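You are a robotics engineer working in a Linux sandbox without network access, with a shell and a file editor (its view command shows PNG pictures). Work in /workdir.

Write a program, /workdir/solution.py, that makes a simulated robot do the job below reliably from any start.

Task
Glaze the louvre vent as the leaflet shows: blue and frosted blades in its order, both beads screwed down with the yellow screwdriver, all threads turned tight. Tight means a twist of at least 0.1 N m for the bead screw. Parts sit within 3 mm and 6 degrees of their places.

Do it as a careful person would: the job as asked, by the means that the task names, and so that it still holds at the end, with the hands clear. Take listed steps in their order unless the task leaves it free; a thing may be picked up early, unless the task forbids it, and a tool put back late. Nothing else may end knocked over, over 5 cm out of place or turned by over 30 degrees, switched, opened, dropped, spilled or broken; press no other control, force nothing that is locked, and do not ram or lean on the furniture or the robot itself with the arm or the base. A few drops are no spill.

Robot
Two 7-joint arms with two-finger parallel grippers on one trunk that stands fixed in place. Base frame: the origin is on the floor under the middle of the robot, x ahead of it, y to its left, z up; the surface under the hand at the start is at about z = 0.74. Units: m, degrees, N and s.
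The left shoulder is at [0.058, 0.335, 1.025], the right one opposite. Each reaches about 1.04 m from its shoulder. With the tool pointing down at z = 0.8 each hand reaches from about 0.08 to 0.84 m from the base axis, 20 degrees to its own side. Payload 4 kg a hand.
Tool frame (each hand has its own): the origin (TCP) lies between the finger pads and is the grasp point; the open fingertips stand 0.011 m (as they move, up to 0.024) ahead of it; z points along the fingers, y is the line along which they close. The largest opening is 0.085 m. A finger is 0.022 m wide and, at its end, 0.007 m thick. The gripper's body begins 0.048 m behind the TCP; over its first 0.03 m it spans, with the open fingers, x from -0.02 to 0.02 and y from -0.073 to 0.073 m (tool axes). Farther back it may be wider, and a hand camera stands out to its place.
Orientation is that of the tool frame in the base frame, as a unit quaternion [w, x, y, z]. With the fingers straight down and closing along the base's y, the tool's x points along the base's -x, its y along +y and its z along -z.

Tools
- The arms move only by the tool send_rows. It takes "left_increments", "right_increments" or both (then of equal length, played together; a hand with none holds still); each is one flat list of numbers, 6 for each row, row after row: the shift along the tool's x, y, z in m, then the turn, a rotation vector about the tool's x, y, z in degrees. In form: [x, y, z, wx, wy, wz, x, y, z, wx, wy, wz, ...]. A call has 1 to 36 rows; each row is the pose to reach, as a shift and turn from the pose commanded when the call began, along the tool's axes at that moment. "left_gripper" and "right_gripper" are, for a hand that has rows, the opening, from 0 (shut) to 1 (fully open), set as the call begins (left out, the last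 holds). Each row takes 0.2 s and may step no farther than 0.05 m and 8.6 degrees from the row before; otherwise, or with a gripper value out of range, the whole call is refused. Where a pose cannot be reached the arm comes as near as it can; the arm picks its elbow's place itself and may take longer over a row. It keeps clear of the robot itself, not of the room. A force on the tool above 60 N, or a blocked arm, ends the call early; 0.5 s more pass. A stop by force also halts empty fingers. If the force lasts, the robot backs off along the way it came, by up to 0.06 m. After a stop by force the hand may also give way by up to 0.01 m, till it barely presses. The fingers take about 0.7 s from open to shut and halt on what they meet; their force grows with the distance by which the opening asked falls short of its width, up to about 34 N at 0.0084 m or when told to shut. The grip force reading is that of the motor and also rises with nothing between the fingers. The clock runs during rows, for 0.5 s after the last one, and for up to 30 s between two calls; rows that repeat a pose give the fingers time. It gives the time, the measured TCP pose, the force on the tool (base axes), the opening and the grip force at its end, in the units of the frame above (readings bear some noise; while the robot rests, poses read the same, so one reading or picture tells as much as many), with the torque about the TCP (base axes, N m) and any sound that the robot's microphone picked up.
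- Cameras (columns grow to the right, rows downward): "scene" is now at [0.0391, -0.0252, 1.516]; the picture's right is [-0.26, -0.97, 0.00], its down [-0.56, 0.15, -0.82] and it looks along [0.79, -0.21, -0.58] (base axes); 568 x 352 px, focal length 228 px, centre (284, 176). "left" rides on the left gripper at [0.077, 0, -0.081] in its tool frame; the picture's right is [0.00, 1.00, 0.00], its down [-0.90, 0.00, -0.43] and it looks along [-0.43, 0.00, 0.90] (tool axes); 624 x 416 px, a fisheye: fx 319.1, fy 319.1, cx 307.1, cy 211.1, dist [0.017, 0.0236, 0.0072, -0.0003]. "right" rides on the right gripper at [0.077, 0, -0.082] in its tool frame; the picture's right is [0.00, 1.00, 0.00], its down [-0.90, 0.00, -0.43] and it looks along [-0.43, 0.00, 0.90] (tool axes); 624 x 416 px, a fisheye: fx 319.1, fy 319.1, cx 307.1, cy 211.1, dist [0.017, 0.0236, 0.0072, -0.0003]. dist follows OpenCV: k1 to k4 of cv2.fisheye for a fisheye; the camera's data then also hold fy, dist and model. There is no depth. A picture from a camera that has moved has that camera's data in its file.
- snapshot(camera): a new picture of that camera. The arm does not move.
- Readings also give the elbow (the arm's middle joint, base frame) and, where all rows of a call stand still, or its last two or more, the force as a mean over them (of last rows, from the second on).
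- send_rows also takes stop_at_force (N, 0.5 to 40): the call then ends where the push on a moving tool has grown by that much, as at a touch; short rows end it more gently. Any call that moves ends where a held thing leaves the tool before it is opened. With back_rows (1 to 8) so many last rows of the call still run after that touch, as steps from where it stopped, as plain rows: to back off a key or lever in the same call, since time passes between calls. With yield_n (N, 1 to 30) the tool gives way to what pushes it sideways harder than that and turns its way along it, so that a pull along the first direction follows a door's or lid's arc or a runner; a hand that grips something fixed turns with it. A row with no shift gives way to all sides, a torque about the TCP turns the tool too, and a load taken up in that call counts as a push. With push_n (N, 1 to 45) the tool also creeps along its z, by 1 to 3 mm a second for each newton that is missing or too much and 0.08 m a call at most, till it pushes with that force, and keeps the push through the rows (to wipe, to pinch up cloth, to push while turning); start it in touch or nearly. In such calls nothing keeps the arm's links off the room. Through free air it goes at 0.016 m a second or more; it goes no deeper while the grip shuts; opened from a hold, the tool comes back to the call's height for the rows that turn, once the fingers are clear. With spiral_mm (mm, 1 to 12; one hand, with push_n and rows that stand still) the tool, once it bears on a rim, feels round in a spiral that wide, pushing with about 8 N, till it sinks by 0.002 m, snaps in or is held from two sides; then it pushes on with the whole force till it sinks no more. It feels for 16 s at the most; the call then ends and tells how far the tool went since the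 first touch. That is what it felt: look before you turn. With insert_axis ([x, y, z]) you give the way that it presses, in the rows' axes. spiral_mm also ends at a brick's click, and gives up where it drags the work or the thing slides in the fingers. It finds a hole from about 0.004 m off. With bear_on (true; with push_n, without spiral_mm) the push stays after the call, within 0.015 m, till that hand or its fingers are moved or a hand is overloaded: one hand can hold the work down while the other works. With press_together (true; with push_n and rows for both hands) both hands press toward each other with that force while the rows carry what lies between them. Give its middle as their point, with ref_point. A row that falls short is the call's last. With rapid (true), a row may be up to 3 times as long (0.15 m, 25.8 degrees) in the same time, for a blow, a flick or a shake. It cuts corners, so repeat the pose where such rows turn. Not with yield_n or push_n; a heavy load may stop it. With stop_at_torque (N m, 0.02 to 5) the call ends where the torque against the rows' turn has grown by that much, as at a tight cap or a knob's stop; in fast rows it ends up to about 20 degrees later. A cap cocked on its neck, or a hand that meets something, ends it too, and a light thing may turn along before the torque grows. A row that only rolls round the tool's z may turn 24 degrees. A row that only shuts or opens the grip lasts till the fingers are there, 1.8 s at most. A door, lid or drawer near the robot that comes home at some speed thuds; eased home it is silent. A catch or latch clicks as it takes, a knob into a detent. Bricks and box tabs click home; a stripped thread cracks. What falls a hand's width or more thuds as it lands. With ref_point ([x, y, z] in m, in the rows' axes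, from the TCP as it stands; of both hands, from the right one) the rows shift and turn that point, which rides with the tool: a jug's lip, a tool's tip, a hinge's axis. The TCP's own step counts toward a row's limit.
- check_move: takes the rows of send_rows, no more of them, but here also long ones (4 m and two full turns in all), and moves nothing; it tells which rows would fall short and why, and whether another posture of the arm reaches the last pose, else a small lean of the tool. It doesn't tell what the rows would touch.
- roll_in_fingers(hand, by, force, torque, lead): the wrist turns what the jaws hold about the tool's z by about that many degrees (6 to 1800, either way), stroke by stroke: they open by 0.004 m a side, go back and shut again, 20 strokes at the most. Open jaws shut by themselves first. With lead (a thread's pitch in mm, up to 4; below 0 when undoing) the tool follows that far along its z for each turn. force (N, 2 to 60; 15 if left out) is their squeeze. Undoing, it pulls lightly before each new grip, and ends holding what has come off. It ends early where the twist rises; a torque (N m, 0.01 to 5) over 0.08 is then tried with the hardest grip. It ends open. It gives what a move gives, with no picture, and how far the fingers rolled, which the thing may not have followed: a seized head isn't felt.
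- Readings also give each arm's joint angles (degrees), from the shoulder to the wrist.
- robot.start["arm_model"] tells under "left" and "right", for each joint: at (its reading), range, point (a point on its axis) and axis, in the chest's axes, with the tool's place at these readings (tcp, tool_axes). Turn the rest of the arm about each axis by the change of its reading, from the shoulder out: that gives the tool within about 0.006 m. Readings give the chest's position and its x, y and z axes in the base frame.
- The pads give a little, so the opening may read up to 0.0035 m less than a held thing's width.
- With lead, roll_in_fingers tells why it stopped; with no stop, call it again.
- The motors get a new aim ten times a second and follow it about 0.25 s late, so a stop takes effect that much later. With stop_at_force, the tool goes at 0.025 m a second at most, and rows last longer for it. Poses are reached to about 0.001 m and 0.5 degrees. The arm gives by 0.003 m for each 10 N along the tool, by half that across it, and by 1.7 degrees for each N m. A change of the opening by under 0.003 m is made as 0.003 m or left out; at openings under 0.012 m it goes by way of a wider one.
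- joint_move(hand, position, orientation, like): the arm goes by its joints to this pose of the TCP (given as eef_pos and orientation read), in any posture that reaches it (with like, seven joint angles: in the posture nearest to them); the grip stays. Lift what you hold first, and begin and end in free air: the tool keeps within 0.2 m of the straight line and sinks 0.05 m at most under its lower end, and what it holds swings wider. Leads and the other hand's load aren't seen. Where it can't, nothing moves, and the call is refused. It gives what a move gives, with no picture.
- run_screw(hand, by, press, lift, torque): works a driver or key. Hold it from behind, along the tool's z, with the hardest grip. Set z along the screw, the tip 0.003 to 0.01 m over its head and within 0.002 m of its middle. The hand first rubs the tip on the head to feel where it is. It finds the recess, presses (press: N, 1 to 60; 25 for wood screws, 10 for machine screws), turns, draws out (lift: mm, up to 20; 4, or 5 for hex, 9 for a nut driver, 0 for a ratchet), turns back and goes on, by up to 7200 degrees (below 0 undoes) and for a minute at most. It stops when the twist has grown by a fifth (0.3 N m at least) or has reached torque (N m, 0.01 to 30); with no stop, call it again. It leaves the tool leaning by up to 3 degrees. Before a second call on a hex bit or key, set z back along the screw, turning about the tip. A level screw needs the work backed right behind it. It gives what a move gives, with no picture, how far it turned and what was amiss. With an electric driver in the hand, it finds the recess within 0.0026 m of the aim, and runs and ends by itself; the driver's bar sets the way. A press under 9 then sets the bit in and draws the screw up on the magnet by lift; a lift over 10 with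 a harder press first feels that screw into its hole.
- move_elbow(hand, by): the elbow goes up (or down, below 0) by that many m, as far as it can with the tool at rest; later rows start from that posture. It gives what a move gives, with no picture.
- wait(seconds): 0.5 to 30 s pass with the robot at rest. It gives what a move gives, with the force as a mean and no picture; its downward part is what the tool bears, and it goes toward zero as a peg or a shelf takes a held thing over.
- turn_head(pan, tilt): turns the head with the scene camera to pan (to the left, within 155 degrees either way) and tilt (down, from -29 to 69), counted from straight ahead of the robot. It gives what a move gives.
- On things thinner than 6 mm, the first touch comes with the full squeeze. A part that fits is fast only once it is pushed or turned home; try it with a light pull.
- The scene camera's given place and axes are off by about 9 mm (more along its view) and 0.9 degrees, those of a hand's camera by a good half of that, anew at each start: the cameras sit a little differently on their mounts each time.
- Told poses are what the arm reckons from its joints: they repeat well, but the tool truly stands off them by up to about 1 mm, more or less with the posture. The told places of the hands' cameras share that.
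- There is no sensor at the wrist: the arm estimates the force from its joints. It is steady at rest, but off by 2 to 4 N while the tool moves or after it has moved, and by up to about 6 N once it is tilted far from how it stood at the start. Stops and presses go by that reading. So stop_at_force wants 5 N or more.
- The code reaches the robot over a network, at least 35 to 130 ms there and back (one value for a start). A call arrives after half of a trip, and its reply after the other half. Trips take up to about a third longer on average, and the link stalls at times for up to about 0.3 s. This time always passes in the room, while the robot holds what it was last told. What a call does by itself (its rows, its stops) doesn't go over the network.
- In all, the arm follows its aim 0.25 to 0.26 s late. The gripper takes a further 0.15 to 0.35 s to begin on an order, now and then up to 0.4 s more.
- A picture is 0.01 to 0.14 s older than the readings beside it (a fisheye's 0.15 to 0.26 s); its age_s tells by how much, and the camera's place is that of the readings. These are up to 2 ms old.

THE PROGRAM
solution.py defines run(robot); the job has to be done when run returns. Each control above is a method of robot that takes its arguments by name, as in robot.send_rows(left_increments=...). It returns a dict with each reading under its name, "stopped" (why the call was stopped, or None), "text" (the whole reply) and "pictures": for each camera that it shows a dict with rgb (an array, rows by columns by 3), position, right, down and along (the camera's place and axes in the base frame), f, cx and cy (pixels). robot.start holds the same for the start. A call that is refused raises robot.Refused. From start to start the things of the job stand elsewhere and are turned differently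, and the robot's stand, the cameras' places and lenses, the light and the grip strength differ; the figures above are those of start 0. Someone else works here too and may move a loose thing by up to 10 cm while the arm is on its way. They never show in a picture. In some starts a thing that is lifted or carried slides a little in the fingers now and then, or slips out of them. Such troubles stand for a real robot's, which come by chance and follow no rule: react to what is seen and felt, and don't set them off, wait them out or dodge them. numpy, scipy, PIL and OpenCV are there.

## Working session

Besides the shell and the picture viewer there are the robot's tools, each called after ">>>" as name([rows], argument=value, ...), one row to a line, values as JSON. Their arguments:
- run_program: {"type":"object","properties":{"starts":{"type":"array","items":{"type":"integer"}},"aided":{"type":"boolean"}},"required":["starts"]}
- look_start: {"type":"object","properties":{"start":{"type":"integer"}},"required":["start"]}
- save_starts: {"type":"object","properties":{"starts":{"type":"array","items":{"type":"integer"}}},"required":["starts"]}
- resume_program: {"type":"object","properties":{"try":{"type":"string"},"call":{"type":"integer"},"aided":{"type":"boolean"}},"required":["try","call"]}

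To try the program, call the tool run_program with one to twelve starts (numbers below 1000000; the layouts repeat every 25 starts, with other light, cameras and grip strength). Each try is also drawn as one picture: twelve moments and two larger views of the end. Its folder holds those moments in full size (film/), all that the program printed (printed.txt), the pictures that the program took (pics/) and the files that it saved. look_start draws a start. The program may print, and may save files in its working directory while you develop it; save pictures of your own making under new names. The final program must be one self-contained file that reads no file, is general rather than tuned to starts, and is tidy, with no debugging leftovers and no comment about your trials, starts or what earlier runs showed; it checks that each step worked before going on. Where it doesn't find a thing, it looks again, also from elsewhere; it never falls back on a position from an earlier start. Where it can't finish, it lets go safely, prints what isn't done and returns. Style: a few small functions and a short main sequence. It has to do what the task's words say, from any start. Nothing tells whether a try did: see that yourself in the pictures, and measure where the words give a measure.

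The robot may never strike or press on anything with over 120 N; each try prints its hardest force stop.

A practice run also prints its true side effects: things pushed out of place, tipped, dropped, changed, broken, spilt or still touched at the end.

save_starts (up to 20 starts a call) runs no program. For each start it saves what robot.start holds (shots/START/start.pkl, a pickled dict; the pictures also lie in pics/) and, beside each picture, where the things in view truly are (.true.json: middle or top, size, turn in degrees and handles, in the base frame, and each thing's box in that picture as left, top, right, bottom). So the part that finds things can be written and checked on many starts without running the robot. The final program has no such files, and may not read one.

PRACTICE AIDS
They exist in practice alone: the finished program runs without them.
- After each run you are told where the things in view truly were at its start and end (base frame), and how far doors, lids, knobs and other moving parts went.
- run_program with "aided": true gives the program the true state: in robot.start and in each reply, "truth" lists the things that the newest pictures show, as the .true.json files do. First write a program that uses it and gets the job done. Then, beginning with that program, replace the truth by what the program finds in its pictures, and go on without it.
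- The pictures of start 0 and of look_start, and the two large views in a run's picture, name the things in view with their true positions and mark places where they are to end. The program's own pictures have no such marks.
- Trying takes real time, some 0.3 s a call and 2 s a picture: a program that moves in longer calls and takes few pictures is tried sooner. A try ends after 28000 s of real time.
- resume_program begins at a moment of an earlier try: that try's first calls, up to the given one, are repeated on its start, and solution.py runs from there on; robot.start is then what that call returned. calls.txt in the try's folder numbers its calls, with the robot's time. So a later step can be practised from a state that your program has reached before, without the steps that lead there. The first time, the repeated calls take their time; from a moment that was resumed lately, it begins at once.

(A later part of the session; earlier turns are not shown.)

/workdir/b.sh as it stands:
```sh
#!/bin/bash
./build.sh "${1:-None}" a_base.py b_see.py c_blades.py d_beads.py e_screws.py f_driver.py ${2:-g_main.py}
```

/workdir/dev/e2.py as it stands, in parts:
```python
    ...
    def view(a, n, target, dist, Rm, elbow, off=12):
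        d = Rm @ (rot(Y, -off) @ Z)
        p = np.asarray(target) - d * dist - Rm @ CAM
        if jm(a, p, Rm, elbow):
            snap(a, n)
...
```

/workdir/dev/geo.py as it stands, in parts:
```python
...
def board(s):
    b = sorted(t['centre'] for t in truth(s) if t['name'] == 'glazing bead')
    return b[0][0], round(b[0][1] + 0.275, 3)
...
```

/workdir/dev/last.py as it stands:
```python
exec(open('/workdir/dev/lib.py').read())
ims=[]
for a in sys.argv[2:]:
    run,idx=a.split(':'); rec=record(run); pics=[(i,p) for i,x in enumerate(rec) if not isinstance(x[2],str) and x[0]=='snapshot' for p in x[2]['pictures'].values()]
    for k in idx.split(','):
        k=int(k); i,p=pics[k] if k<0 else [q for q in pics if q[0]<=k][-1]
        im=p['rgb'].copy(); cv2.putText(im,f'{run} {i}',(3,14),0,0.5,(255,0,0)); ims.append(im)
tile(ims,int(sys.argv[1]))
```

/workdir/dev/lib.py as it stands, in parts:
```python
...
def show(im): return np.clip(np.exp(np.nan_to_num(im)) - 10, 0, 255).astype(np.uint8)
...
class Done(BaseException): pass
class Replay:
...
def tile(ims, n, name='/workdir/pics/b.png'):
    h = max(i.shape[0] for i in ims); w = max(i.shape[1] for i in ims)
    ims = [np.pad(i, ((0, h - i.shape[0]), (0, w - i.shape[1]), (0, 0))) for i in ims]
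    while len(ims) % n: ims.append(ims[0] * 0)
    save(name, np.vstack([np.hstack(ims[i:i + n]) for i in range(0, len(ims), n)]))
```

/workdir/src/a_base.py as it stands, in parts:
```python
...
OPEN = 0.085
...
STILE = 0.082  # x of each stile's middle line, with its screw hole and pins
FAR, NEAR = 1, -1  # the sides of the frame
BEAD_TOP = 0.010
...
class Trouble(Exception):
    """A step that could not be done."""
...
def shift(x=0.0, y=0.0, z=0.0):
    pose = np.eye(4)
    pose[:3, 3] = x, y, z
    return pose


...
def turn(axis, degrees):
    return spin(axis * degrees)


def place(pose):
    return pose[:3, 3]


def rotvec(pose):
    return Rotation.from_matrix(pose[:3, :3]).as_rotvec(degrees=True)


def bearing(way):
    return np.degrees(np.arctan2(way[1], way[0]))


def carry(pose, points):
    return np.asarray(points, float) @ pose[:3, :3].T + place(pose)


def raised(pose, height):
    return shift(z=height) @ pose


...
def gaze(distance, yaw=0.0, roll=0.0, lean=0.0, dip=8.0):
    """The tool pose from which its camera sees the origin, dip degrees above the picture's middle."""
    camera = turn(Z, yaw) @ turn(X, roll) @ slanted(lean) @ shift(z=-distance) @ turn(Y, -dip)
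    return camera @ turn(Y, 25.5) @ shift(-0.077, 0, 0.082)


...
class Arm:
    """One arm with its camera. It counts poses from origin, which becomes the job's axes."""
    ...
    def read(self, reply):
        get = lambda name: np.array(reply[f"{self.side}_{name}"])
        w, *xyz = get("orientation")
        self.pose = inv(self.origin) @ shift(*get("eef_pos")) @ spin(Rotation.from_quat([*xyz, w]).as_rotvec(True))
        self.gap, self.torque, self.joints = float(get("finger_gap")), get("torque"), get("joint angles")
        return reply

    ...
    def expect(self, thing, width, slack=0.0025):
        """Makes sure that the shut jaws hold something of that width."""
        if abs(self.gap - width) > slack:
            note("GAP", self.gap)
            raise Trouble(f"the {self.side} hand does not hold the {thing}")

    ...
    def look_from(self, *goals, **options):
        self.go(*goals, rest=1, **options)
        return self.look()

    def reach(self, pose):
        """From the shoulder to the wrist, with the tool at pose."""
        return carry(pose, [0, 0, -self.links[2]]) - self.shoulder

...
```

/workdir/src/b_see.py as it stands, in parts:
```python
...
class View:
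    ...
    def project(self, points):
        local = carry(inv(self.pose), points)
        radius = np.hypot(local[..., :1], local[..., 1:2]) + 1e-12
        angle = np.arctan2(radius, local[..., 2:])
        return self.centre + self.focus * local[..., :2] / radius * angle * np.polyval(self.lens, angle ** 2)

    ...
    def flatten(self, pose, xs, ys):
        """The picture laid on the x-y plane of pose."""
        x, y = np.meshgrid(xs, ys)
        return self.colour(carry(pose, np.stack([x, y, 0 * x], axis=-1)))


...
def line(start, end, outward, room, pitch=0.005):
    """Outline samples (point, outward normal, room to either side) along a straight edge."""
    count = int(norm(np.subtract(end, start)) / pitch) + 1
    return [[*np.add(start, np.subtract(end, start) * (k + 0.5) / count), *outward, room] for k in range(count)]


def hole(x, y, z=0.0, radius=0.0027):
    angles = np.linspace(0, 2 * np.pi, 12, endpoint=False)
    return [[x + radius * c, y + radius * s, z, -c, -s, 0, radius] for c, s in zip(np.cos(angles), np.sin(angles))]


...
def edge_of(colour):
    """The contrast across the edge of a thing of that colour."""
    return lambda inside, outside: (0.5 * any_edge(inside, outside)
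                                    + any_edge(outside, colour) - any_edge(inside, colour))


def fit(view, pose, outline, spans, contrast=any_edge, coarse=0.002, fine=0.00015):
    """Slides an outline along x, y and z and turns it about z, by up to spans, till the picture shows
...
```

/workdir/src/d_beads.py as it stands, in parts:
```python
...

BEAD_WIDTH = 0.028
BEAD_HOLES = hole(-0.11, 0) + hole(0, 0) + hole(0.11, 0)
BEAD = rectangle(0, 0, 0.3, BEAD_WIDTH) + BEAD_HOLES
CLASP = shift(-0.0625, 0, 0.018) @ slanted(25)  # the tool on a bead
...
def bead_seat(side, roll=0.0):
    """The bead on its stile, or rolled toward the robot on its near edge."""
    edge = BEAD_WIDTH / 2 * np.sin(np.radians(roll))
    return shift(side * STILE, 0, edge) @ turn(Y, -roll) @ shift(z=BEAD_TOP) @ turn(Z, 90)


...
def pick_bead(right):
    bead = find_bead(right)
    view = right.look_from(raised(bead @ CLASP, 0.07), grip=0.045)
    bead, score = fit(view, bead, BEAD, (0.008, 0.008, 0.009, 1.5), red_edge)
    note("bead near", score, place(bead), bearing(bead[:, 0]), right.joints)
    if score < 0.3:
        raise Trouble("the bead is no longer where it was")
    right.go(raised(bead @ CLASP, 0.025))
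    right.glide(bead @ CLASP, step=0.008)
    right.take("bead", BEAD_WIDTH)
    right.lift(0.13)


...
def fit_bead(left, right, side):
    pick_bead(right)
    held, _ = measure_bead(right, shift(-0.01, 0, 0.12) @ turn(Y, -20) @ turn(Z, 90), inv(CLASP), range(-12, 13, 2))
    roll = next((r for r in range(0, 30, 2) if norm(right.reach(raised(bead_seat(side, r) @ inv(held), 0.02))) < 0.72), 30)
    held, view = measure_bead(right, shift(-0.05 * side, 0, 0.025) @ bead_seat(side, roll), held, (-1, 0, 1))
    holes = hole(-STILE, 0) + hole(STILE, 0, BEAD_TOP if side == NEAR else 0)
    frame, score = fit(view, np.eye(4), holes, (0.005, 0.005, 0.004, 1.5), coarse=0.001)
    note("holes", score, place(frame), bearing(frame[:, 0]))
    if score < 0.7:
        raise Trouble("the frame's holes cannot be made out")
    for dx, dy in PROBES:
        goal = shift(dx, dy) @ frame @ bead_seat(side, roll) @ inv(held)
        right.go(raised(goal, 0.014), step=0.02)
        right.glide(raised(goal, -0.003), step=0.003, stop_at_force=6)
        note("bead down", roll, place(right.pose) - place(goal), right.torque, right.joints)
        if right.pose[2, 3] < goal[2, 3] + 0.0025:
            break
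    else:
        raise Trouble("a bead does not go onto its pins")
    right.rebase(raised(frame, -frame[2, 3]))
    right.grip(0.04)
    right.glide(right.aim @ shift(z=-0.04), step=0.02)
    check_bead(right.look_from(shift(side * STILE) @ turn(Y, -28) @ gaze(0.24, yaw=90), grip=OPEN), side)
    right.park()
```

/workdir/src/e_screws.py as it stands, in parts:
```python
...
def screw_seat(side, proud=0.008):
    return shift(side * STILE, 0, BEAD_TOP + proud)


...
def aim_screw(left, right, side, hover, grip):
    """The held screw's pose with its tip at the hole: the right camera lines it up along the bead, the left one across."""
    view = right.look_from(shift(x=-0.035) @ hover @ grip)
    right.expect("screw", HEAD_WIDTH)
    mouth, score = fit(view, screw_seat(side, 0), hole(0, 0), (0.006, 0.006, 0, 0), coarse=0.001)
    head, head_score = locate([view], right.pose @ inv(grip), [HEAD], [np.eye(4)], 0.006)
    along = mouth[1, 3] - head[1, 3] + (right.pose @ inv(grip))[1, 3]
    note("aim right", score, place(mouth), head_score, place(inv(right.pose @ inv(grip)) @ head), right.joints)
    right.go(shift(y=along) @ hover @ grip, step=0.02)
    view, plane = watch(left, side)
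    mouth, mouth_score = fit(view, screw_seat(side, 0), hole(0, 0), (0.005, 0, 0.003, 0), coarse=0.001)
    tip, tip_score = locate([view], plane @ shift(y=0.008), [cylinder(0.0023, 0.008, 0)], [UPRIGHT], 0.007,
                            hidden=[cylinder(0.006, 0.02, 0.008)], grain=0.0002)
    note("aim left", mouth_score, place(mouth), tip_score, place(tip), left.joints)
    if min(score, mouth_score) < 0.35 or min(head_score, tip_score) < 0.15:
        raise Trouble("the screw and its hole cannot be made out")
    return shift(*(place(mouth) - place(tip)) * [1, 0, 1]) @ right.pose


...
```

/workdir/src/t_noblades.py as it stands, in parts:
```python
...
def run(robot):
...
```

>>> run_program(starts=[4,11,1,16])

```text
start 4: the program ran to its end; ended at 296 s after 171 calls; force stops 0; side effects: none; picture: runs/020_start4/film.png
truly, at the start (base frame, m): blue blade middle [0.695, 0.096, 0.79], turned -90.0 degrees; frosted blade middle [0.695, 0.06, 0.79], turned -90.0 degrees; frosted blade middle [0.695, 0.168, 0.79], turned -90.0 degrees; blue blade middle [0.695, 0.132, 0.79], turned -90.0 degrees; frosted blade middle [0.695, 0.24, 0.79], turned -90.0 degrees; blue blade middle [0.695, 0.204, 0.79], turned -90.0 degrees; glazing bead middle [0.695, -0.365, 0.768], turned 0.0 degrees; glazing bead middle [0.695, -0.425, 0.768], turned 0.0 degrees; bead screw middle [0.66, -0.549, 0.764], turned 44.0 degrees; bead screw middle [0.61, -0.508, 0.764], turned 106.0 degrees; louvre frame middle [0.72, -0.15, 0.79], turned -90.0 degrees; louvre job board middle [0.695, -0.15, 0.755], turned -90.0 degrees
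truly, at the end (base frame, m): blue blade middle [0.695, 0.096, 0.79], turned -90.0 degrees; frosted blade middle [0.695, 0.06, 0.79], turned -90.0 degrees; frosted blade middle [0.695, 0.168, 0.79], turned -90.0 degrees; blue blade middle [0.695, 0.132, 0.79], turned -90.0 degrees; frosted blade middle [0.695, 0.24, 0.79], turned -90.0 degrees; blue blade middle [0.695, 0.204, 0.79], turned -90.0 degrees; glazing bead middle [0.801, -0.15, 0.824], turned 90.0 degrees; glazing bead middle [0.698, -0.426, 0.768], turned 0.0 degrees; bead screw middle [0.66, -0.549, 0.764], turned 44.0 degrees; bead screw middle [0.61, -0.508, 0.764], turned 106.0 degrees; cross screwdriver middle [0.74, -0.51, 0.77], turned 0.0 degrees; louvre frame middle [0.72, -0.15, 0.79], turned -90.0 degrees; louvre job board middle [0.695, -0.15, 0.755], turned -90.0 degrees; louvre leaflet middle [1.068, -0.428, 0.873], turned -86.0 degrees
far bead: a bead does not lie on its pins
far bead: a bead does not go onto its pins
far bead: a bead does not go onto its pins
far bead: a bead does not go onto its pins
EXC Trouble('far bead')

start 11: the program ran to its end; ended at 308 s after 171 calls; force stops 0; side effects: none; picture: runs/020_start11/film.png
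truly, at the start (base frame, m): blue blade middle [0.745, 0.296, 0.79], turned -90.0 degrees; frosted blade middle [0.745, 0.26, 0.79], turned -90.0 degrees; frosted blade middle [0.745, 0.368, 0.79], turned -90.0 degrees; blue blade middle [0.745, 0.332, 0.79], turned -90.0 degrees; frosted blade middle [0.745, 0.44, 0.79], turned -90.0 degrees; blue blade middle [0.745, 0.404, 0.79], turned -90.0 degrees; glazing bead middle [0.745, -0.165, 0.768], turned 0.0 degrees; glazing bead middle [0.745, -0.225, 0.768], turned 0.0 degrees; bead screw middle [0.634, -0.016, 0.764], turned 79.0 degrees; bead screw middle [0.589, -0.259, 0.764], turned -14.0 degrees
truly, at the end (base frame, m): blue blade middle [0.745, 0.296, 0.79], turned -90.0 degrees; frosted blade middle [0.745, 0.26, 0.79], turned -90.0 degrees; frosted blade middle [0.745, 0.368, 0.79], turned -90.0 degrees; blue blade middle [0.745, 0.332, 0.79], turned -90.0 degrees; frosted blade middle [0.745, 0.44, 0.79], turned -90.0 degrees; blue blade middle [0.745, 0.404, 0.79], turned -90.0 degrees; glazing bead middle [0.852, 0.049, 0.824], turned 90.0 degrees; glazing bead middle [0.744, -0.225, 0.768], turned 0.0 degrees; bead screw middle [0.634, -0.016, 0.764], turned 79.0 degrees; bead screw middle [0.589, -0.259, 0.764], turned -14.0 degrees; cross screwdriver middle [0.79, -0.31, 0.77], turned 0.0 degrees; louvre frame middle [0.77, 0.05, 0.79], turned -90.0 degrees; louvre job board middle [0.745, 0.05, 0.755], turned -90.0 degrees
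far bead: a bead does not lie on its pins
far bead: a bead does not go onto its pins
far bead: a bead does not go onto its pins
far bead: a bead does not go onto its pins
EXC Trouble('far bead')

start 1: the program ran to its end; ended at 310 s after 173 calls; force stops 0; side effects: none; picture: runs/020_start1/film.png
truly, at the start (base frame, m): blue blade middle [0.695, 0.296, 0.79], turned -90.0 degrees; frosted blade middle [0.695, 0.26, 0.79], turned -90.0 degrees; frosted blade middle [0.695, 0.368, 0.79], turned -90.0 degrees; blue blade middle [0.695, 0.332, 0.79], turned -90.0 degrees; frosted blade middle [0.695, 0.44, 0.79], turned -90.0 degrees; blue blade middle [0.695, 0.404, 0.79], turned -90.0 degrees; glazing bead middle [0.695, -0.165, 0.768], turned 0.0 degrees; glazing bead middle [0.695, -0.225, 0.768], turned 0.0 degrees; bead screw middle [0.517, -0.292, 0.744], turned -54.0 degrees; bead screw middle [0.564, -0.078, 0.764], turned 138.0 degrees; cross screwdriver middle [0.74, -0.31, 0.77], turned 0.0 degrees; louvre frame middle [0.72, 0.05, 0.79], turned -90.0 degrees; louvre job board middle [0.695, 0.05, 0.755], turned -90.0 degrees
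truly, at the end (base frame, m): blue blade middle [0.695, 0.296, 0.79], turned -90.0 degrees; frosted blade middle [0.695, 0.26, 0.79], turned -90.0 degrees; frosted blade middle [0.695, 0.368, 0.79], turned -90.0 degrees; blue blade middle [0.695, 0.332, 0.79], turned -90.0 degrees; frosted blade middle [0.695, 0.44, 0.79], turned -90.0 degrees; blue blade middle [0.695, 0.404, 0.79], turned -90.0 degrees; glazing bead middle [0.802, 0.05, 0.824], turned 90.0 degrees; glazing bead middle [0.697, -0.222, 0.768], turned -1.0 degrees; bead screw middle [0.517, -0.292, 0.744], turned -54.0 degrees; bead screw middle [0.564, -0.078, 0.764], turned 138.0 degrees; cross screwdriver middle [0.74, -0.31, 0.77], turned 0.0 degrees; louvre frame middle [0.72, 0.05, 0.79], turned -90.0 degrees; louvre job board middle [0.695, 0.05, 0.755], turned -90.0 degrees; louvre leaflet middle [1.036, -0.14, 0.873], turned -91.0 degrees
far bead: a bead does not lie on its pins
far bead: a bead does not go onto its pins
far bead: a bead does not go onto its pins
far bead: a bead does not go onto its pins
EXC Trouble('far bead')

start 16: the program ran to its end; ended at 300 s after 171 calls; force stops 0; side effects: none; picture: runs/020_start16/film.png
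truly, at the start (base frame, m): blue blade middle [0.695, 0.246, 0.79], turned -90.0 degrees; frosted blade middle [0.695, 0.21, 0.79], turned -90.0 degrees; frosted blade middle [0.695, 0.318, 0.79], turned -90.0 degrees; blue blade middle [0.695, 0.282, 0.79], turned -90.0 degrees; frosted blade middle [0.695, 0.39, 0.79], turned -90.0 degrees; blue blade middle [0.695, 0.354, 0.79], turned -90.0 degrees; glazing bead middle [0.695, -0.215, 0.768], turned 0.0 degrees; glazing bead middle [0.695, -0.275, 0.768], turned 0.0 degrees; bead screw middle [0.521, -0.394, 0.749], turned -79.0 degrees; bead screw middle [0.553, -0.428, 0.749], turned 127.0 degrees; cross screwdriver middle [0.74, -0.36, 0.77], turned 0.0 degrees; louvre frame middle [0.72, 0.0, 0.79], turned -90.0 degrees; louvre job board middle [0.695, 0.0, 0.755], turned -90.0 degrees
truly, at the end (base frame, m): blue blade middle [0.695, 0.246, 0.79], turned -90.0 degrees; frosted blade middle [0.695, 0.21, 0.79], turned -90.0 degrees; frosted blade middle [0.695, 0.318, 0.79], turned -90.0 degrees; blue blade middle [0.695, 0.282, 0.79], turned -90.0 degrees; frosted blade middle [0.695, 0.39, 0.79], turned -90.0 degrees; blue blade middle [0.695, 0.354, 0.79], turned -90.0 degrees; glazing bead middle [0.802, 0.0, 0.824], turned 90.0 degrees; glazing bead middle [0.696, -0.275, 0.768], turned 0.0 degrees; bead screw middle [0.521, -0.394, 0.749], turned -79.0 degrees; bead screw middle [0.553, -0.428, 0.749], turned 127.0 degrees; cross screwdriver middle [0.74, -0.36, 0.77], turned 0.0 degrees; louvre frame middle [0.72, 0.0, 0.79], turned -90.0 degrees; louvre job board middle [0.695, 0.0, 0.755], turned -90.0 degrees; louvre leaflet middle [1.051, -0.178, 0.873], turned -91.0 degrees
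far bead: a bead does not lie on its pins
far bead: a bead does not go onto its pins
far bead: a bead does not go onto its pins
far bead: a bead does not go onto its pins
EXC Trouble('far bead')
```

```bash
cd /workdir; for s in 4 11 1 16; do grep -E "bead (held|down|seat)|holes" runs/020_start$s/notes.txt | head -6 | cut -c1-130; done; cat > dev/s4.py <<'E'
exec(open('/workdir/dev/lib.py').read())
exec(open('/workdir/src/t_noblades.py').read())
ims=[]; note=lambda *a:None
def check_bead(view,side):
    seen, score = fit(view, bead_seat(side), BEAD + BEAD_HOLES, (0.008, 0.008, 0.012, 2), red_edge)
    im=show(view.image)
    for pose,c in ((seen,(0,255,0)),(bead_seat(side),(255,0,0))):
        for p in view.project(carry(pose,np.array(BEAD)[:,:3])): cv2.circle(im,(int(p[0]+0.5),int(p[1]+0.5)),0,c,-1)
    ims.append(im)
    h,s=fit(view,bead_seat(side),BEAD_HOLES,(0.008,0.008,0.012,2),coarse=0.0015); print(s,place(inv(bead_seat(side))@h),bearing(h[:,0]))
    raise Done()
for s in (4,11,1,16):
    try: run(Replay(f'020_start{s}'))
    except Done: pass
tile(ims,2)
E
python dev/s4.py
```

```text
[84|42] bead held 0.3104 [-0.0024 -0.0002 -0.0038] [0.     0.     1.1163]
[89|44] bead held 0.2209 [-0.0001 -0.0003  0.002 ] [ 0.0027 -1.     -0.307 ]
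[89|44] holes 0.9972 [ 0.0008 -0.0005  0.0004] 0.0
[94|46] bead down 8 [ 0.0002 -0.0003 -0.0013] [-0.03 -0.11 -0.15] [-12.8  76.9 -67.5  32.   42.7  75.5  77.4]
[99|50] bead seat 1 0.4272 [0.0055 0.0044 0.0063] 0.0837
[121|64] bead held 0.3134 [-0.0022 -0.0006 -0.0035] [-0.     -0.      0.6558]
[94|42] bead held 0.3159 [-0.003  -0.0002 -0.0029] [0.     0.     0.2884]
[99|44] bead held 0.2476 [ 0.     -0.0002  0.0002] [-0.      0.     -0.0558]
[99|44] holes 0.9974 [ 0.0006 -0.0008  0.0002] 0.0
[103|46] bead down 20 [ 0.0002 -0.0008 -0.0008] [-0.12 -0.22  0.14] [  6.1  79.2 -65.5  24.5  48.5  61.8  69.6]
[107|50] bead seat 1 0.4124 [0.0026 0.0025 0.0036] -0.0837
[131|64] bead held 0.3252 [-0.0027 -0.0004 -0.0032] [-0.     -0.      0.2279]
[87|42] bead held 0.3113 [-0.0007 -0.0003 -0.0035] [-0.0054  2.     -0.3116]
[92|44] bead held 0.2264 [0.0001 0.0002 0.0001] [0.0007 1.     0.0837]
[92|44] holes 0.999 [ 0.0004 -0.0003  0.0011] 0.1488
[96|46] bead down 12 [ 0.0004  0.0001 -0.0012] [0.47 0.35 0.07] [  2.1  79.6 -73.6  30.6  51.5  67.1  65.6]
[100|50] bead seat 1 0.4319 [0.0048 0.003  0.0037] -0.1395
[122|64] bead held 0.3198 [-0.0023 -0.0007 -0.0041] [-0.     -0.     -0.6558]
[91|42] bead held 0.3232 [-0.0012 -0.0005 -0.0016] [-0.     -0.      0.3721]
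[96|44] bead held 0.2575 [-0.0008 -0.0007  0.0025] [ 0.0013 -1.     -0.1442]
[96|44] holes 0.9997 [ 0.0012 -0.001   0.0004] 0.0
[100|46] bead down 10 [ 0.0003 -0.0004  0.0008] [-0.22  0.32  0.15] [  0.4  79.  -73.3  28.4  52.4  72.7  66.7]
[104|50] bead seat 1 0.4618 [0.005  0.0033 0.0037] -0.1953
[126|64] bead held 0.3413 [-0.0023 -0.0009 -0.0028] [0.     0.     0.2837]
0.9820449 [0.0007 0.0007 0.0013] 90.05592312108641
0.9827845 [-0.0004  0.0003  0.0013] 89.91611531837037
0.9757257 [0.0017 0.0003 0.001 ] 89.91611531837037
0.9890998 [0.0022 0.0009 0.0018] 89.9720384394568
```

View /workdir/pics/b.png

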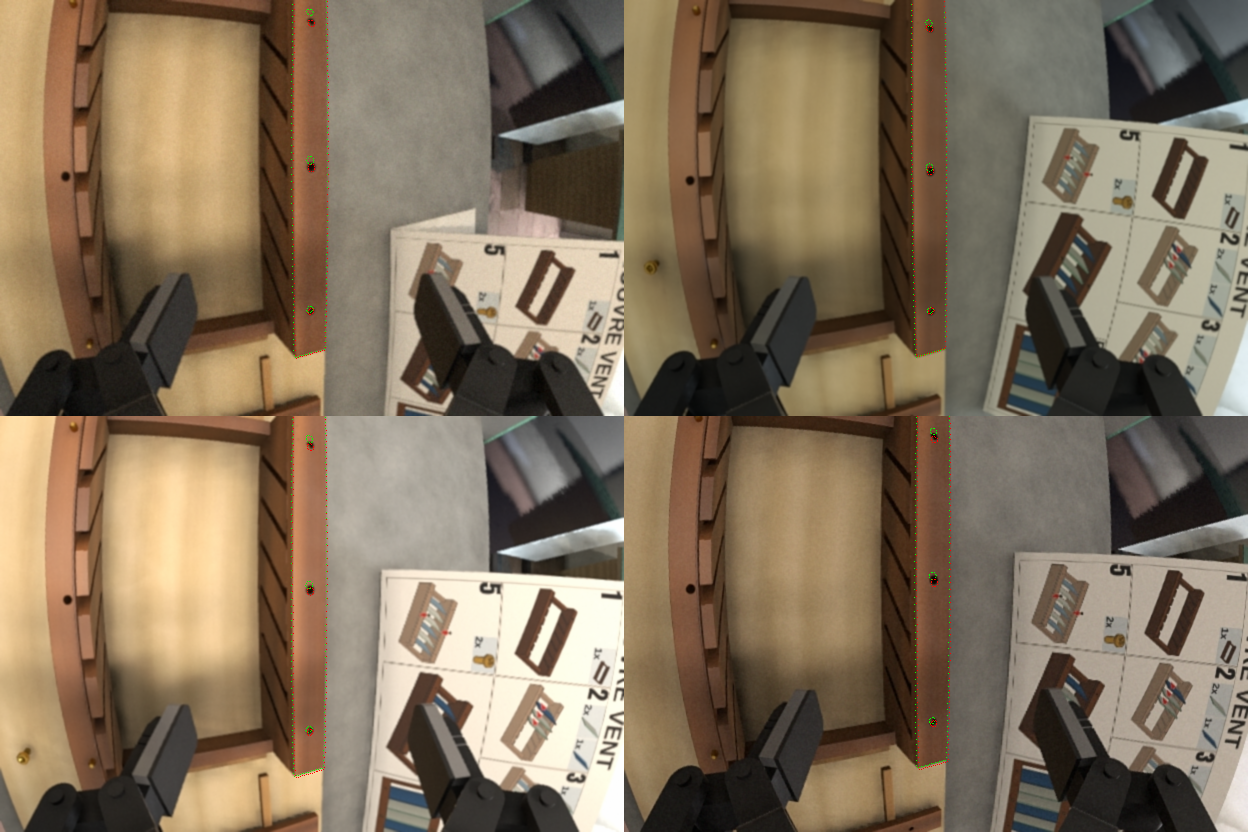

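```bash
cd /workdir; cat > dev/s4.py <<'E'
exec(open('/workdir/dev/lib.py').read())
exec(open('/workdir/src/t_noblades.py').read())
note=lambda *a:None
om=measure_bead
H=2*(hole(-0.11,0)+hole(0,0))
for s_ in (-1,1):
    for a,b in ((-0.135,-0.09),(-0.03,0.04)): H+=line((a,s_*0.014,0),(b,s_*0.014,0),s_*Y,0.01,0.004)
def measure_bead(right,pose,held,pitches):
    out,view=om(right,pose,held,pitches)
    base=right.pose@inv(CLASP); jaws=place(CLASP)
    F=[fit(view,base@shift(*jaws)@turn(Y,p)@shift(*-jaws),H,(0.02,0.003,0.005,0.6)) for p in range(-6,7,1)]
    b,sc=max(F,key=lambda f:f[1]); d=inv(base)@b; e=inv(base)@right.pose@out
    print(round(float(sc),2),np.round(place(d)*1e3,1),np.round(rotvec(d),1),'old',np.round(place(e)*1e3,1),np.round(rotvec(e),1),np.round([f[1] for f in F[::2]],2))
    return out,view
def check_bead(view,side): raise Done()
for s in (4,11,1,16):
    try: run(Replay(f'020_start{s}'))
    except Done: pass
E
python dev/s4.py
```

```text
0.77 [-2.9 -0.4 -1.2] [-0. -1.  1.] old [-2.4 -0.2 -3.8] [ 0.  -0.   1.1] [0.72 0.72 0.76 0.72 0.72 0.67 0.63]
0.65 [-0.9 -0.5 -0.3] [-0. -0.  1.] old [-2.4 -0.5 -1.9] [ 0.  -1.   0.8] [0.61 0.61 0.65 0.65 0.63 0.6  0.61]
0.8 [-3.5 -0.4 -0.2] [-0.  -1.   0.2] old [-3.  -0.2 -2.9] [-0.   0.   0.3] [0.68 0.73 0.79 0.8  0.76 0.67 0.67]
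0.66 [-3.5 -0.7  0.2] [-0.  -1.   0.2] old [-3.  -0.4 -2.8] [-0.   0.   0.2] [0.62 0.63 0.65 0.66 0.64 0.62 0.6 ]
0.71 [-0.6 -0.5 -1.3] [-0.   2.  -0.3] old [-0.7 -0.3 -3.5] [-0.   2.  -0.3] [0.59 0.62 0.64 0.66 0.71 0.69 0.62]
0.59 [ 0.4 -0.3  1.6] [-0.   2.  -0.2] old [-0.6 -0.1 -3.4] [-0.   3.  -0.2] [0.52 0.54 0.55 0.57 0.59 0.58 0.56]
0.84 [-1.4 -0.7 -0.7] [-0.  -1.   0.3] old [-1.2 -0.5 -1.6] [-0.  -0.   0.4] [0.78 0.77 0.83 0.79 0.76 0.71 0.67]
0.71 [ 0.2 -1.   0. ] [ 0.  -0.   0.3] old [-2.  -1.2  0.9] [ 0.  -1.   0.2] [0.67 0.68 0.7  0.71 0.68 0.65 0.63]
```

```bash
cd /workdir; cat > dev/s4.py <<'E'
exec(open('/workdir/dev/lib.py').read())
exec(open('/workdir/src/t_noblades.py').read())
def note(*a):
    if a[0]=='bead near':
        v=LAST[0]; h,sc=fit(v,shift(*a[2]),BEAD_HOLES,(0.005,0.005,0.009,1.5),coarse=0.0015)
        print(s,'near',np.round(a[2]*1e3,1),round(a[3],2),'holes',np.round(place(h)*1e3,1),round(bearing(h[:,0]),2),round(float(sc),2),'origin',np.round((place(LAST[1].origin)-[board(s)[0]+0.025,board(s)[1],0.819])*1e3,1))
ol=Arm.look
def look(a):
    global LAST
    LAST=(ol(a),a); return LAST[0]
Arm.look=look
def check_bead(view,side): raise Done()
for s in (4,11,1,16):
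    try: run(Replay(f'020_start{s}'))
    except Done: pass
E
python dev/s4.py; python dev/last.py 2 020_start4:42,44 020_start16:42,44
```

```text
4 near [ -24.2 -216.4  -45.2] -0.08 holes [ -25.3 -216.5  -45.8] -0.03 0.98 origin [1.3 0.5 0. ]
11 near [ -24.3 -215.   -43.7] 0.03 holes [ -25.3 -215.   -45.1] 0.03 0.98 origin [ 0.2 -1.   0. ]
1 near [ -24.3 -214.2  -46.8] 0.03 holes [ -23.6 -214.2  -44.8] 0.0 0.98 origin [ 0.4 -1.   0. ]
16 near [ -25.3 -215.3  -44.9] -0.02 holes [ -26.3 -215.3  -44.6] 0.0 0.97 origin [ 0.1 -1.2  0. ]
```

View /workdir/pics/b.png

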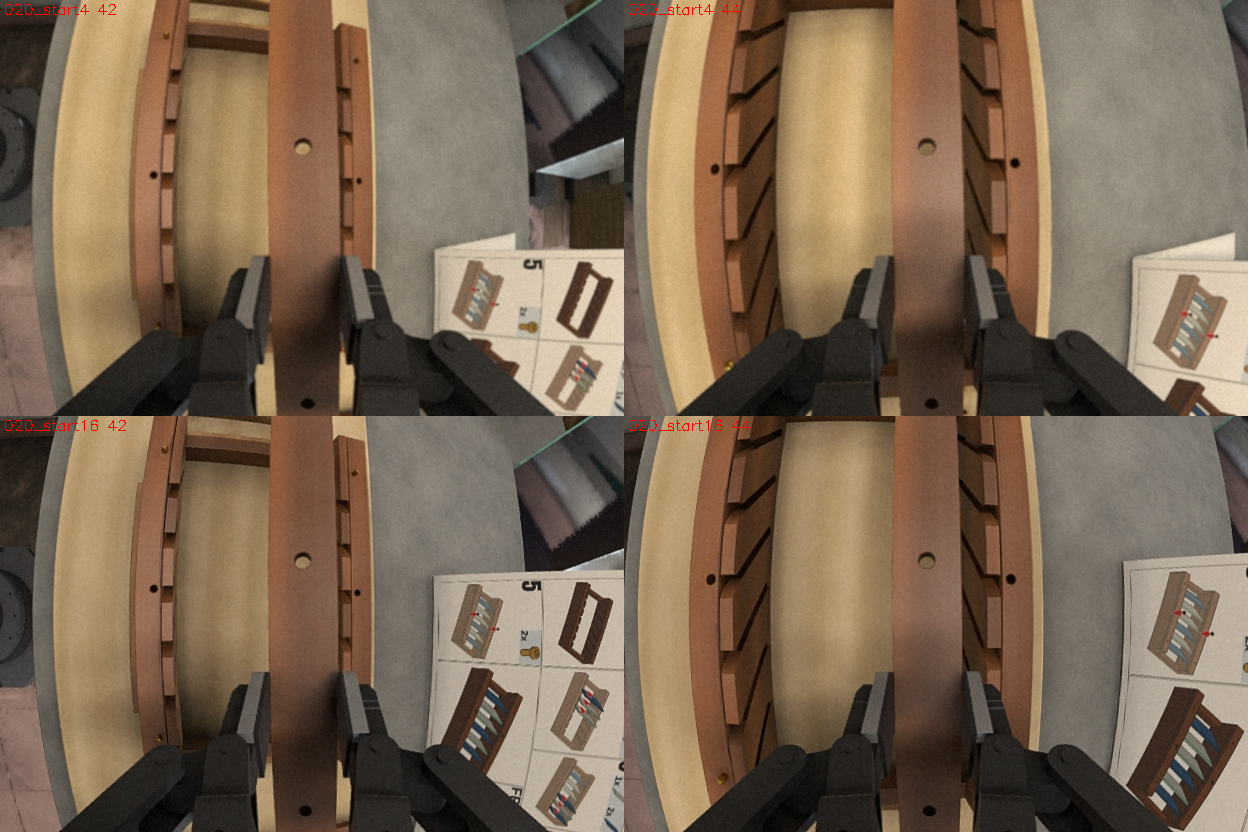

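```bash
cd /workdir; cat > dev/s4.py <<'E'
exec(open('/workdir/dev/lib.py').read())
exec(open('/workdir/src/t_noblades.py').read())
def rad(v,P):
    rs=np.arange(0.002,0.0045,0.0002)
    F=[fit(v,P,hole(0,0,0,r),(0.003,0.003,0,0),lambda a,b:norm(a-b,axis=-1),coarse=0.0005) for r in rs]
    k=int(np.argmax([f[1] for f in F])); return round(rs[k]*1e3,1),np.round(place(inv(P)@F[k][0])[:2]*1e3,1).tolist()
def note(*a):
    if a[0]=='bead near': print(s,'near',[rad(LAST[0],shift(*a[2])@shift(x)) for x in (-0.11,0,0.11)])
    if a[0]=='bead held': print(s,'held',[rad(LAST[0],LAST[1].pose@inv(CLASP)@shift(x-0.001)) for x in (-0.11,0)])
    if a[0]=='holes': print(s,'frame',[rad(LAST[0],shift(x)) for x in (-STILE,STILE)])
ol=Arm.look
def look(a):
    global LAST
    LAST=(ol(a),a); return LAST[0]
Arm.look=look
def check_bead(view,side): raise Done()
for s in (4,11,1,16):
    try: run(Replay(f'020_start{s}'))
    except Done: pass
E
python dev/s4.py | sed 's/np.float64//g'
```

```text
4 near [((2.2), [-0.7, 0.0]), ((3.0), [-1.1, 0.0]), ((2.2), [-1.6, 0.1])]
4 held [((2.6), [0.0, -2.3]), ((2.6), [-2.2, -0.5])]
4 held [((2.6), [0.1, -2.3]), ((3.4), [-1.3, -0.6])]
4 frame [((2.4), [0.5, -0.5]), ((2.2), [1.1, -0.4])]
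11 near [((2.4), [-0.7, 0.0]), ((3.2), [-1.3, 0.1]), ((2.2), [-1.9, 0.1])]
11 held [((2.6), [-1.1, -0.8]), ((2.6), [-2.6, -0.6])]
11 held [((2.6), [-1.1, -1.1]), ((3.0), [-1.7, -0.5])]
11 frame [((2.6), [0.3, -0.8]), ((2.2), [0.8, -0.7])]
1 near [((2.6), [-0.1, 0.0]), ((3.2), [1.0, 0.1]), ((2.2), [2.2, 0.1])]
1 held [((2.8), [-1.4, 0.1]), ((2.6), [0.1, -0.6])]
1 held [((2.8), [-2.4, 0.1]), ((3.6), [0.2, -0.3])]
1 frame [((2.6), [-0.2, -0.3]), ((2.4), [0.9, -0.1])]
16 near [((2.2), [-1.1, -0.1]), ((3.2), [-1.1, 0.2]), ((2.6), [-1.4, 0.1])]
16 held [((2.6), [1.4, -1.3]), ((2.6), [-0.6, -0.8])]
16 held [((2.8), [1.2, -1.5]), ((3.6), [-0.3, -1.1])]
16 frame [((2.8), [1.0, -0.8]), ((2.6), [1.3, -1.1])]
```

```bash
cd /workdir; cat > dev/s4.py <<'E'
exec(open('/workdir/dev/lib.py').read())
exec(open('/workdir/src/t_noblades.py').read())
note=lambda *a:None
om=measure_bead
H=hole(-0.11,0,0,0.0025)+4*hole(0,0,0,0.0033)
for s_ in (-1,1):
    for a,b in ((-0.12,-0.095),(-0.03,0.06)): H+=line((a,s_*0.014,0),(b,s_*0.014,0),s_*Y,0.01,0.004)
def measure_bead(right,pose,held,pitches):
    out,view=om(right,pose,held,pitches)
    base=right.pose@inv(CLASP); jaws=place(CLASP)
    wood=np.median(view.flatten(base,np.linspace(-0.02,0.03,11),[-0.007,0.007]),axis=(0,1))
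    F=[fit(view,base@shift(*jaws)@turn(Y,p)@shift(*-jaws),H,(0.02,0.003,0.005,0.6),edge_of(wood),coarse=0.0015) for p in range(-6,7,1)]
    b,sc=max(F,key=lambda f:f[1]); d=inv(base)@b; e=inv(base)@right.pose@out
    print(round(float(sc),2),np.round(place(d)*1e3,1),np.round(rotvec(d),1),'old',np.round(place(e)*1e3,1),np.round(rotvec(e),1),np.round([f[1] for f in F[::2]],2))
    return out,view
def check_bead(view,side): raise Done()
for s in (4,11,1,16):
    try: run(Replay(f'020_start{s}'))
    except Done: pass
E
python dev/s4.py
```

```text
0.8 [-1.7 -0.3 -1.5] [0.  1.  1.1] old [-2.4 -0.2 -3.8] [ 0.  -0.   1.1] [0.66 0.67 0.76 0.79 0.79 0.72 0.59]
0.57 [-1.8 -0.2  0.6] [-0.  -1.   1.4] old [-2.4 -0.5 -1.9] [ 0.  -1.   0.8] [0.51 0.53 0.56 0.55 0.53 0.52 0.5 ]
0.82 [-2.4 -0.3 -1.5] [0.  1.  0.2] old [-3.  -0.2 -2.9] [-0.   0.   0.3] [0.67 0.72 0.76 0.82 0.81 0.74 0.67]
0.65 [-2.1 -0.5 -1.1] [0.  1.  0.3] old [-3.  -0.4 -2.8] [-0.   0.   0.2] [0.51 0.54 0.6  0.65 0.62 0.57 0.56]
0.79 [ 0.4 -0.5 -1.5] [-0.   3.  -0.5] old [-0.7 -0.3 -3.5] [-0.   2.  -0.3] [0.64 0.67 0.7  0.74 0.78 0.78 0.75]
0.56 [-0.  -0.1  1.1] [0.  2.  0.2] old [-0.6 -0.1 -3.4] [-0.   3.  -0.2] [0.45 0.48 0.5  0.54 0.56 0.54 0.53]
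0.91 [-0.2 -0.6 -1.1] [0.  1.  0.3] old [-1.2 -0.5 -1.6] [-0.  -0.   0.4] [0.73 0.77 0.83 0.9  0.89 0.79 0.67]
0.61 [-1.1 -0.7  2. ] [-0.  -2.   0.7] old [-2.  -1.2  0.9] [ 0.  -1.   0.2] [0.55 0.57 0.61 0.61 0.59 0.57 0.58]
```

```bash
cd /workdir/src; python - <<'E'
s=open('d_beads.py').read()
a=s.index('def measure_bead'); b=s.index('    holes = hole(-STILE')
s=s[:a]+'''def measure_bead(right, pose, held, pitches, spans):
    """Brings the bead to pose and corrects how it lies in the hand. Also returns the picture."""
    view = right.look_from(pose @ inv(held))
    right.expect("bead", BEAD_WIDTH)
    guess, jaws = right.pose @ held, shift(*place(CLASP))
    wood = np.median(view.flatten(guess, np.linspace(-0.02, 0.03, 11), [-0.007, 0.007]), axis=(0, 1))
    bead, score = max((fit(view, guess @ jaws @ turn(Y, pitch) @ inv(jaws), BEAD_IN_HAND, spans, edge_of(wood), coarse=0.0015)
                       for pitch in pitches), key=lambda found: found[1])
    note("bead held", score, place(inv(guess) @ bead), rotvec(inv(guess) @ bead))
    if score < 0.35:
        raise Trouble("the bead cannot be made out in the hand")
    return inv(right.pose) @ bead, view


def bead_is_seated(right, side):
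    view = right.look_from(shift(side * STILE) @ turn(Y, -28) @ gaze(0.24, yaw=90), grip=OPEN)
    seen, score = fit(view, bead_seat(side), BEAD_HOLES, (0.008, 0.008, 0.008, 2), coarse=0.0015)
    off = inv(bead_seat(side)) @ seen
    note("bead seat", side, score, place(off), bearing(off[:, 0]))
    return score > 0.8 and norm(place(off)) < 0.004 and abs(bearing(off[:, 0])) < 1


def fit_bead(left, right, side):
    pick_bead(right)
    over_frame = shift(-0.01, 0, 0.12) @ turn(Y, -20) @ turn(Z, 90)
    held, _ = measure_bead(right, over_frame, inv(CLASP), range(-9, 10), (0.015, 0.003, 0.005, 1.5))
    roll = next((r for r in range(0, 30, 2) if norm(right.reach(raised(bead_seat(side, r) @ inv(held), 0.02))) < 0.72), 30)
    held, view = measure_bead(right, shift(-0.05 * side, 0, 0.025) @ bead_seat(side, roll), held, [0], (0.015, 0, 0, 0))
'''+s[b:]
s=s.replace('''    check_bead(right.look_from(shift(side * STILE) @ turn(Y, -28) @ gaze(0.24, yaw=90), grip=OPEN), side)
''','''    if not bead_is_seated(right, side):
        raise Trouble("a bead does not lie on its pins")
''')
s=s.replace('''BEAD_HOLES = hole(-0.11, 0) + hole(0, 0) + hole(0.11, 0)
''','''BEAD_HOLES = hole(-0.11, 0) + hole(0.11, 0) + hole(0, 0, radius=BORE)
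BEAD_IN_HAND = hole(-0.11, 0) + 4 * hole(0, 0, radius=BORE) + [
    sample for y in (-0.014, 0.014) for start, end in ((-0.12, -0.095), (-0.03, 0.06))
    for sample in line((start, y, 0), (end, y, 0), np.sign(y) * Y, 0.01, 0.004)]
''').replace('BEAD_WIDTH = 0.028\n','BEAD_WIDTH, BORE = 0.028, 0.0032\n')
s=s.replace('''    bead, score = fit(view, bead, BEAD, (0.008, 0.008, 0.009, 1.5), red_edge)
''','''    bead, score = fit(view, bead, BEAD_HOLES, (0.008, 0.008, 0.009, 1.5), coarse=0.0015)
''').replace('''    if score < 0.3:
        raise Trouble("the bead is no longer''','''    if score < 0.7:
        raise Trouble("the bead is no longer''')
s=s.replace('holes = hole(-STILE, 0) + hole(STILE, 0, BEAD_TOP if side == NEAR else 0)','holes = hole(-STILE, 0) + (hole(STILE, 0, BEAD_TOP, BORE) if side == NEAR else hole(STILE, 0))')
open('d_beads.py','w').write(s)
s=open('b_see.py').read().replace('radius=0.0027','radius=0.0025'); open('b_see.py','w').write(s)
s=open('e_screws.py').read().replace('screw_seat(side, 0), hole(0, 0),','screw_seat(side, 0), hole(0, 0, radius=BORE),'); open('e_screws.py','w').write(s)
E
cd ..; ./b.sh None t_noblades.py
```

```text
(no output)
```

>>> run_program(starts=[4,11,1,16])

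```text
start 4: the program ran to its end; ended at 427 s after 237 calls; force stops 0; side effects: none; picture: runs/021_start4/film.png
truly, at the start (base frame, m): blue blade middle [0.695, 0.096, 0.79], turned -90.0 degrees; frosted blade middle [0.695, 0.06, 0.79], turned -90.0 degrees; frosted blade middle [0.695, 0.168, 0.79], turned -90.0 degrees; blue blade middle [0.695, 0.132, 0.79], turned -90.0 degrees; frosted blade middle [0.695, 0.24, 0.79], turned -90.0 degrees; blue blade middle [0.695, 0.204, 0.79], turned -90.0 degrees; glazing bead middle [0.695, -0.365, 0.768], turned 0.0 degrees; glazing bead middle [0.695, -0.425, 0.768], turned 0.0 degrees; bead screw middle [0.66, -0.549, 0.764], turned 44.0 degrees; bead screw middle [0.61, -0.508, 0.764], turned 106.0 degrees; louvre frame middle [0.72, -0.15, 0.79], turned -90.0 degrees; louvre job board middle [0.695, -0.15, 0.755], turned -90.0 degrees
truly, at the end (base frame, m): blue blade middle [0.695, 0.096, 0.79], turned -90.0 degrees; frosted blade middle [0.695, 0.06, 0.79], turned -90.0 degrees; frosted blade middle [0.695, 0.168, 0.79], turned -90.0 degrees; blue blade middle [0.695, 0.132, 0.79], turned -90.0 degrees; frosted blade middle [0.695, 0.24, 0.79], turned -90.0 degrees; blue blade middle [0.695, 0.204, 0.79], turned -90.0 degrees; glazing bead middle [0.802, -0.15, 0.824], turned 90.0 degrees; glazing bead middle [0.638, -0.15, 0.824], turned 90.0 degrees; bead screw middle [0.802, -0.15, 0.828], turned -19.0 degrees; bead screw middle [0.638, -0.15, 0.828], turned 172.0 degrees; cross screwdriver middle [0.588, -0.487, 0.779], turned -19.0 degrees; louvre frame middle [0.72, -0.15, 0.79], turned -90.0 degrees; louvre job board middle [0.695, -0.15, 0.755], turned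 -90.0 degrees; louvre leaflet middle [1.068, -0.428, 0.873], turned -86.0 degrees
near screw: stopped in row 5 (right hand): the held thing left the tool; the commanded pose is now the measured one
tightening: stopped in row 4 (right hand): the held thing left the tool; the commanded pose is now the measured one
tightening: the right hand cannot reach its place
tightening: the right hand cannot reach its place
tightening: stopped in row 6 (right hand): the held thing left the tool; the commanded pose is now the measured one
EXC Trouble('tightening')

start 11: the program ran to its end; ended at 257 s after 164 calls; force stops 0; side effects: none; picture: runs/021_start11/film.png
truly, at the start (base frame, m): blue blade middle [0.745, 0.296, 0.79], turned -90.0 degrees; frosted blade middle [0.745, 0.26, 0.79], turned -90.0 degrees; frosted blade middle [0.745, 0.368, 0.79], turned -90.0 degrees; blue blade middle [0.745, 0.332, 0.79], turned -90.0 degrees; frosted blade middle [0.745, 0.44, 0.79], turned -90.0 degrees; blue blade middle [0.745, 0.404, 0.79], turned -90.0 degrees; glazing bead middle [0.745, -0.165, 0.768], turned 0.0 degrees; glazing bead middle [0.745, -0.225, 0.768], turned 0.0 degrees; bead screw middle [0.634, -0.016, 0.764], turned 79.0 degrees; bead screw middle [0.589, -0.259, 0.764], turned -14.0 degrees
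truly, at the end (base frame, m): blue blade middle [0.745, 0.296, 0.79], turned -90.0 degrees; frosted blade middle [0.745, 0.26, 0.79], turned -90.0 degrees; frosted blade middle [0.745, 0.368, 0.79], turned -90.0 degrees; blue blade middle [0.745, 0.332, 0.79], turned -90.0 degrees; frosted blade middle [0.745, 0.44, 0.79], turned -90.0 degrees; blue blade middle [0.745, 0.404, 0.79], turned -90.0 degrees; glazing bead middle [0.853, 0.048, 0.824], turned 90.0 degrees; glazing bead middle [0.689, 0.049, 0.824], turned 90.0 degrees; bead screw middle [0.634, -0.016, 0.764], turned 79.0 degrees; bead screw middle [0.852, 0.049, 0.828], turned -12.0 degrees; cross screwdriver middle [0.79, -0.31, 0.77], turned 0.0 degrees; louvre frame middle [0.77, 0.049, 0.79], turned -90.0 degrees; louvre job board middle [0.745, 0.05, 0.755], turned -90.0 degrees
near screw: the screw is no longer where it was
near screw: the screw is no longer where it was
near screw: the screw is no longer where it was
near screw: the screw is no longer where it was
EXC Trouble('near screw')

start 1: the program ran to its end; ended at 1081 s after 833 calls; force stops 0; side effects: none; picture: runs/021_start1/film.png
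truly, at the start (base frame, m): blue blade middle [0.695, 0.296, 0.79], turned -90.0 degrees; frosted blade middle [0.695, 0.26, 0.79], turned -90.0 degrees; frosted blade middle [0.695, 0.368, 0.79], turned -90.0 degrees; blue blade middle [0.695, 0.332, 0.79], turned -90.0 degrees; frosted blade middle [0.695, 0.44, 0.79], turned -90.0 degrees; blue blade middle [0.695, 0.404, 0.79], turned -90.0 degrees; glazing bead middle [0.695, -0.165, 0.768], turned 0.0 degrees; glazing bead middle [0.695, -0.225, 0.768], turned 0.0 degrees; bead screw middle [0.517, -0.292, 0.744], turned -54.0 degrees; bead screw middle [0.564, -0.078, 0.764], turned 138.0 degrees; cross screwdriver middle [0.74, -0.31, 0.77], turned 0.0 degrees; louvre frame middle [0.72, 0.05, 0.79], turned -90.0 degrees; louvre job board middle [0.695, 0.05, 0.755], turned -90.0 degrees
truly, at the end (base frame, m): blue blade middle [0.695, 0.296, 0.79], turned -90.0 degrees; frosted blade middle [0.695, 0.26, 0.79], turned -90.0 degrees; frosted blade middle [0.695, 0.368, 0.79], turned -90.0 degrees; blue blade middle [0.695, 0.332, 0.79], turned -90.0 degrees; frosted blade middle [0.695, 0.44, 0.79], turned -90.0 degrees; blue blade middle [0.695, 0.404, 0.79], turned -90.0 degrees; glazing bead middle [0.802, 0.049, 0.824], turned 90.0 degrees; glazing bead middle [0.639, 0.049, 0.824], turned 90.0 degrees; bead screw middle [0.638, 0.049, 0.828], turned 99.0 degrees; bead screw middle [0.802, 0.05, 0.828], turned 133.0 degrees; cross screwdriver middle [0.663, -0.306, 0.774], turned -1.0 degrees; louvre frame middle [0.72, 0.049, 0.79], turned -90.0 degrees; louvre job board middle [0.695, 0.05, 0.755], turned -90.0 degrees; louvre leaflet middle [1.036, -0.14, 0.873], turned -91.0 degrees
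tightening: a screw does not come tight
tightening: a screw does not come tight
tightening: the screwdriver is no longer where it was
tightening: the screwdriver is no longer where it was
EXC Trouble('tightening')

start 16: the program ran to its end; ended at 1205 s after 856 calls; force stops 0; side effects: none; picture: runs/021_start16/film.png
truly, at the start (base frame, m): blue blade middle [0.695, 0.246, 0.79], turned -90.0 degrees; frosted blade middle [0.695, 0.21, 0.79], turned -90.0 degrees; frosted blade middle [0.695, 0.318, 0.79], turned -90.0 degrees; blue blade middle [0.695, 0.282, 0.79], turned -90.0 degrees; frosted blade middle [0.695, 0.39, 0.79], turned -90.0 degrees; blue blade middle [0.695, 0.354, 0.79], turned -90.0 degrees; glazing bead middle [0.695, -0.215, 0.768], turned 0.0 degrees; glazing bead middle [0.695, -0.275, 0.768], turned 0.0 degrees; bead screw middle [0.521, -0.394, 0.749], turned -79.0 degrees; bead screw middle [0.553, -0.428, 0.749], turned 127.0 degrees; cross screwdriver middle [0.74, -0.36, 0.77], turned 0.0 degrees; louvre frame middle [0.72, 0.0, 0.79], turned -90.0 degrees; louvre job board middle [0.695, 0.0, 0.755], turned -90.0 degrees
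truly, at the end (base frame, m): blue blade middle [0.695, 0.246, 0.79], turned -90.0 degrees; frosted blade middle [0.695, 0.21, 0.79], turned -90.0 degrees; frosted blade middle [0.695, 0.318, 0.79], turned -90.0 degrees; blue blade middle [0.695, 0.282, 0.79], turned -90.0 degrees; frosted blade middle [0.695, 0.39, 0.79], turned -90.0 degrees; blue blade middle [0.695, 0.354, 0.79], turned -90.0 degrees; glazing bead middle [0.802, -0.001, 0.824], turned 90.0 degrees; glazing bead middle [0.639, -0.001, 0.824], turned 90.0 degrees; bead screw middle [0.639, -0.001, 0.824], turned -107.0 degrees; bead screw middle [0.803, -0.001, 0.824], turned -167.0 degrees; cross screwdriver middle [0.735, -0.356, 0.77], turned 1.0 degrees; louvre frame middle [0.721, -0.001, 0.79], turned -90.0 degrees; louvre job board middle [0.695, 0.0, 0.755], turned -90.0 degrees; louvre leaflet middle [1.051, -0.178, 0.873], turned -91.0 degrees
tightening: a screw does not come tight
tightening: the screwdriver is no longer where it was
tightening: the screwdriver's tip cannot be made out
```

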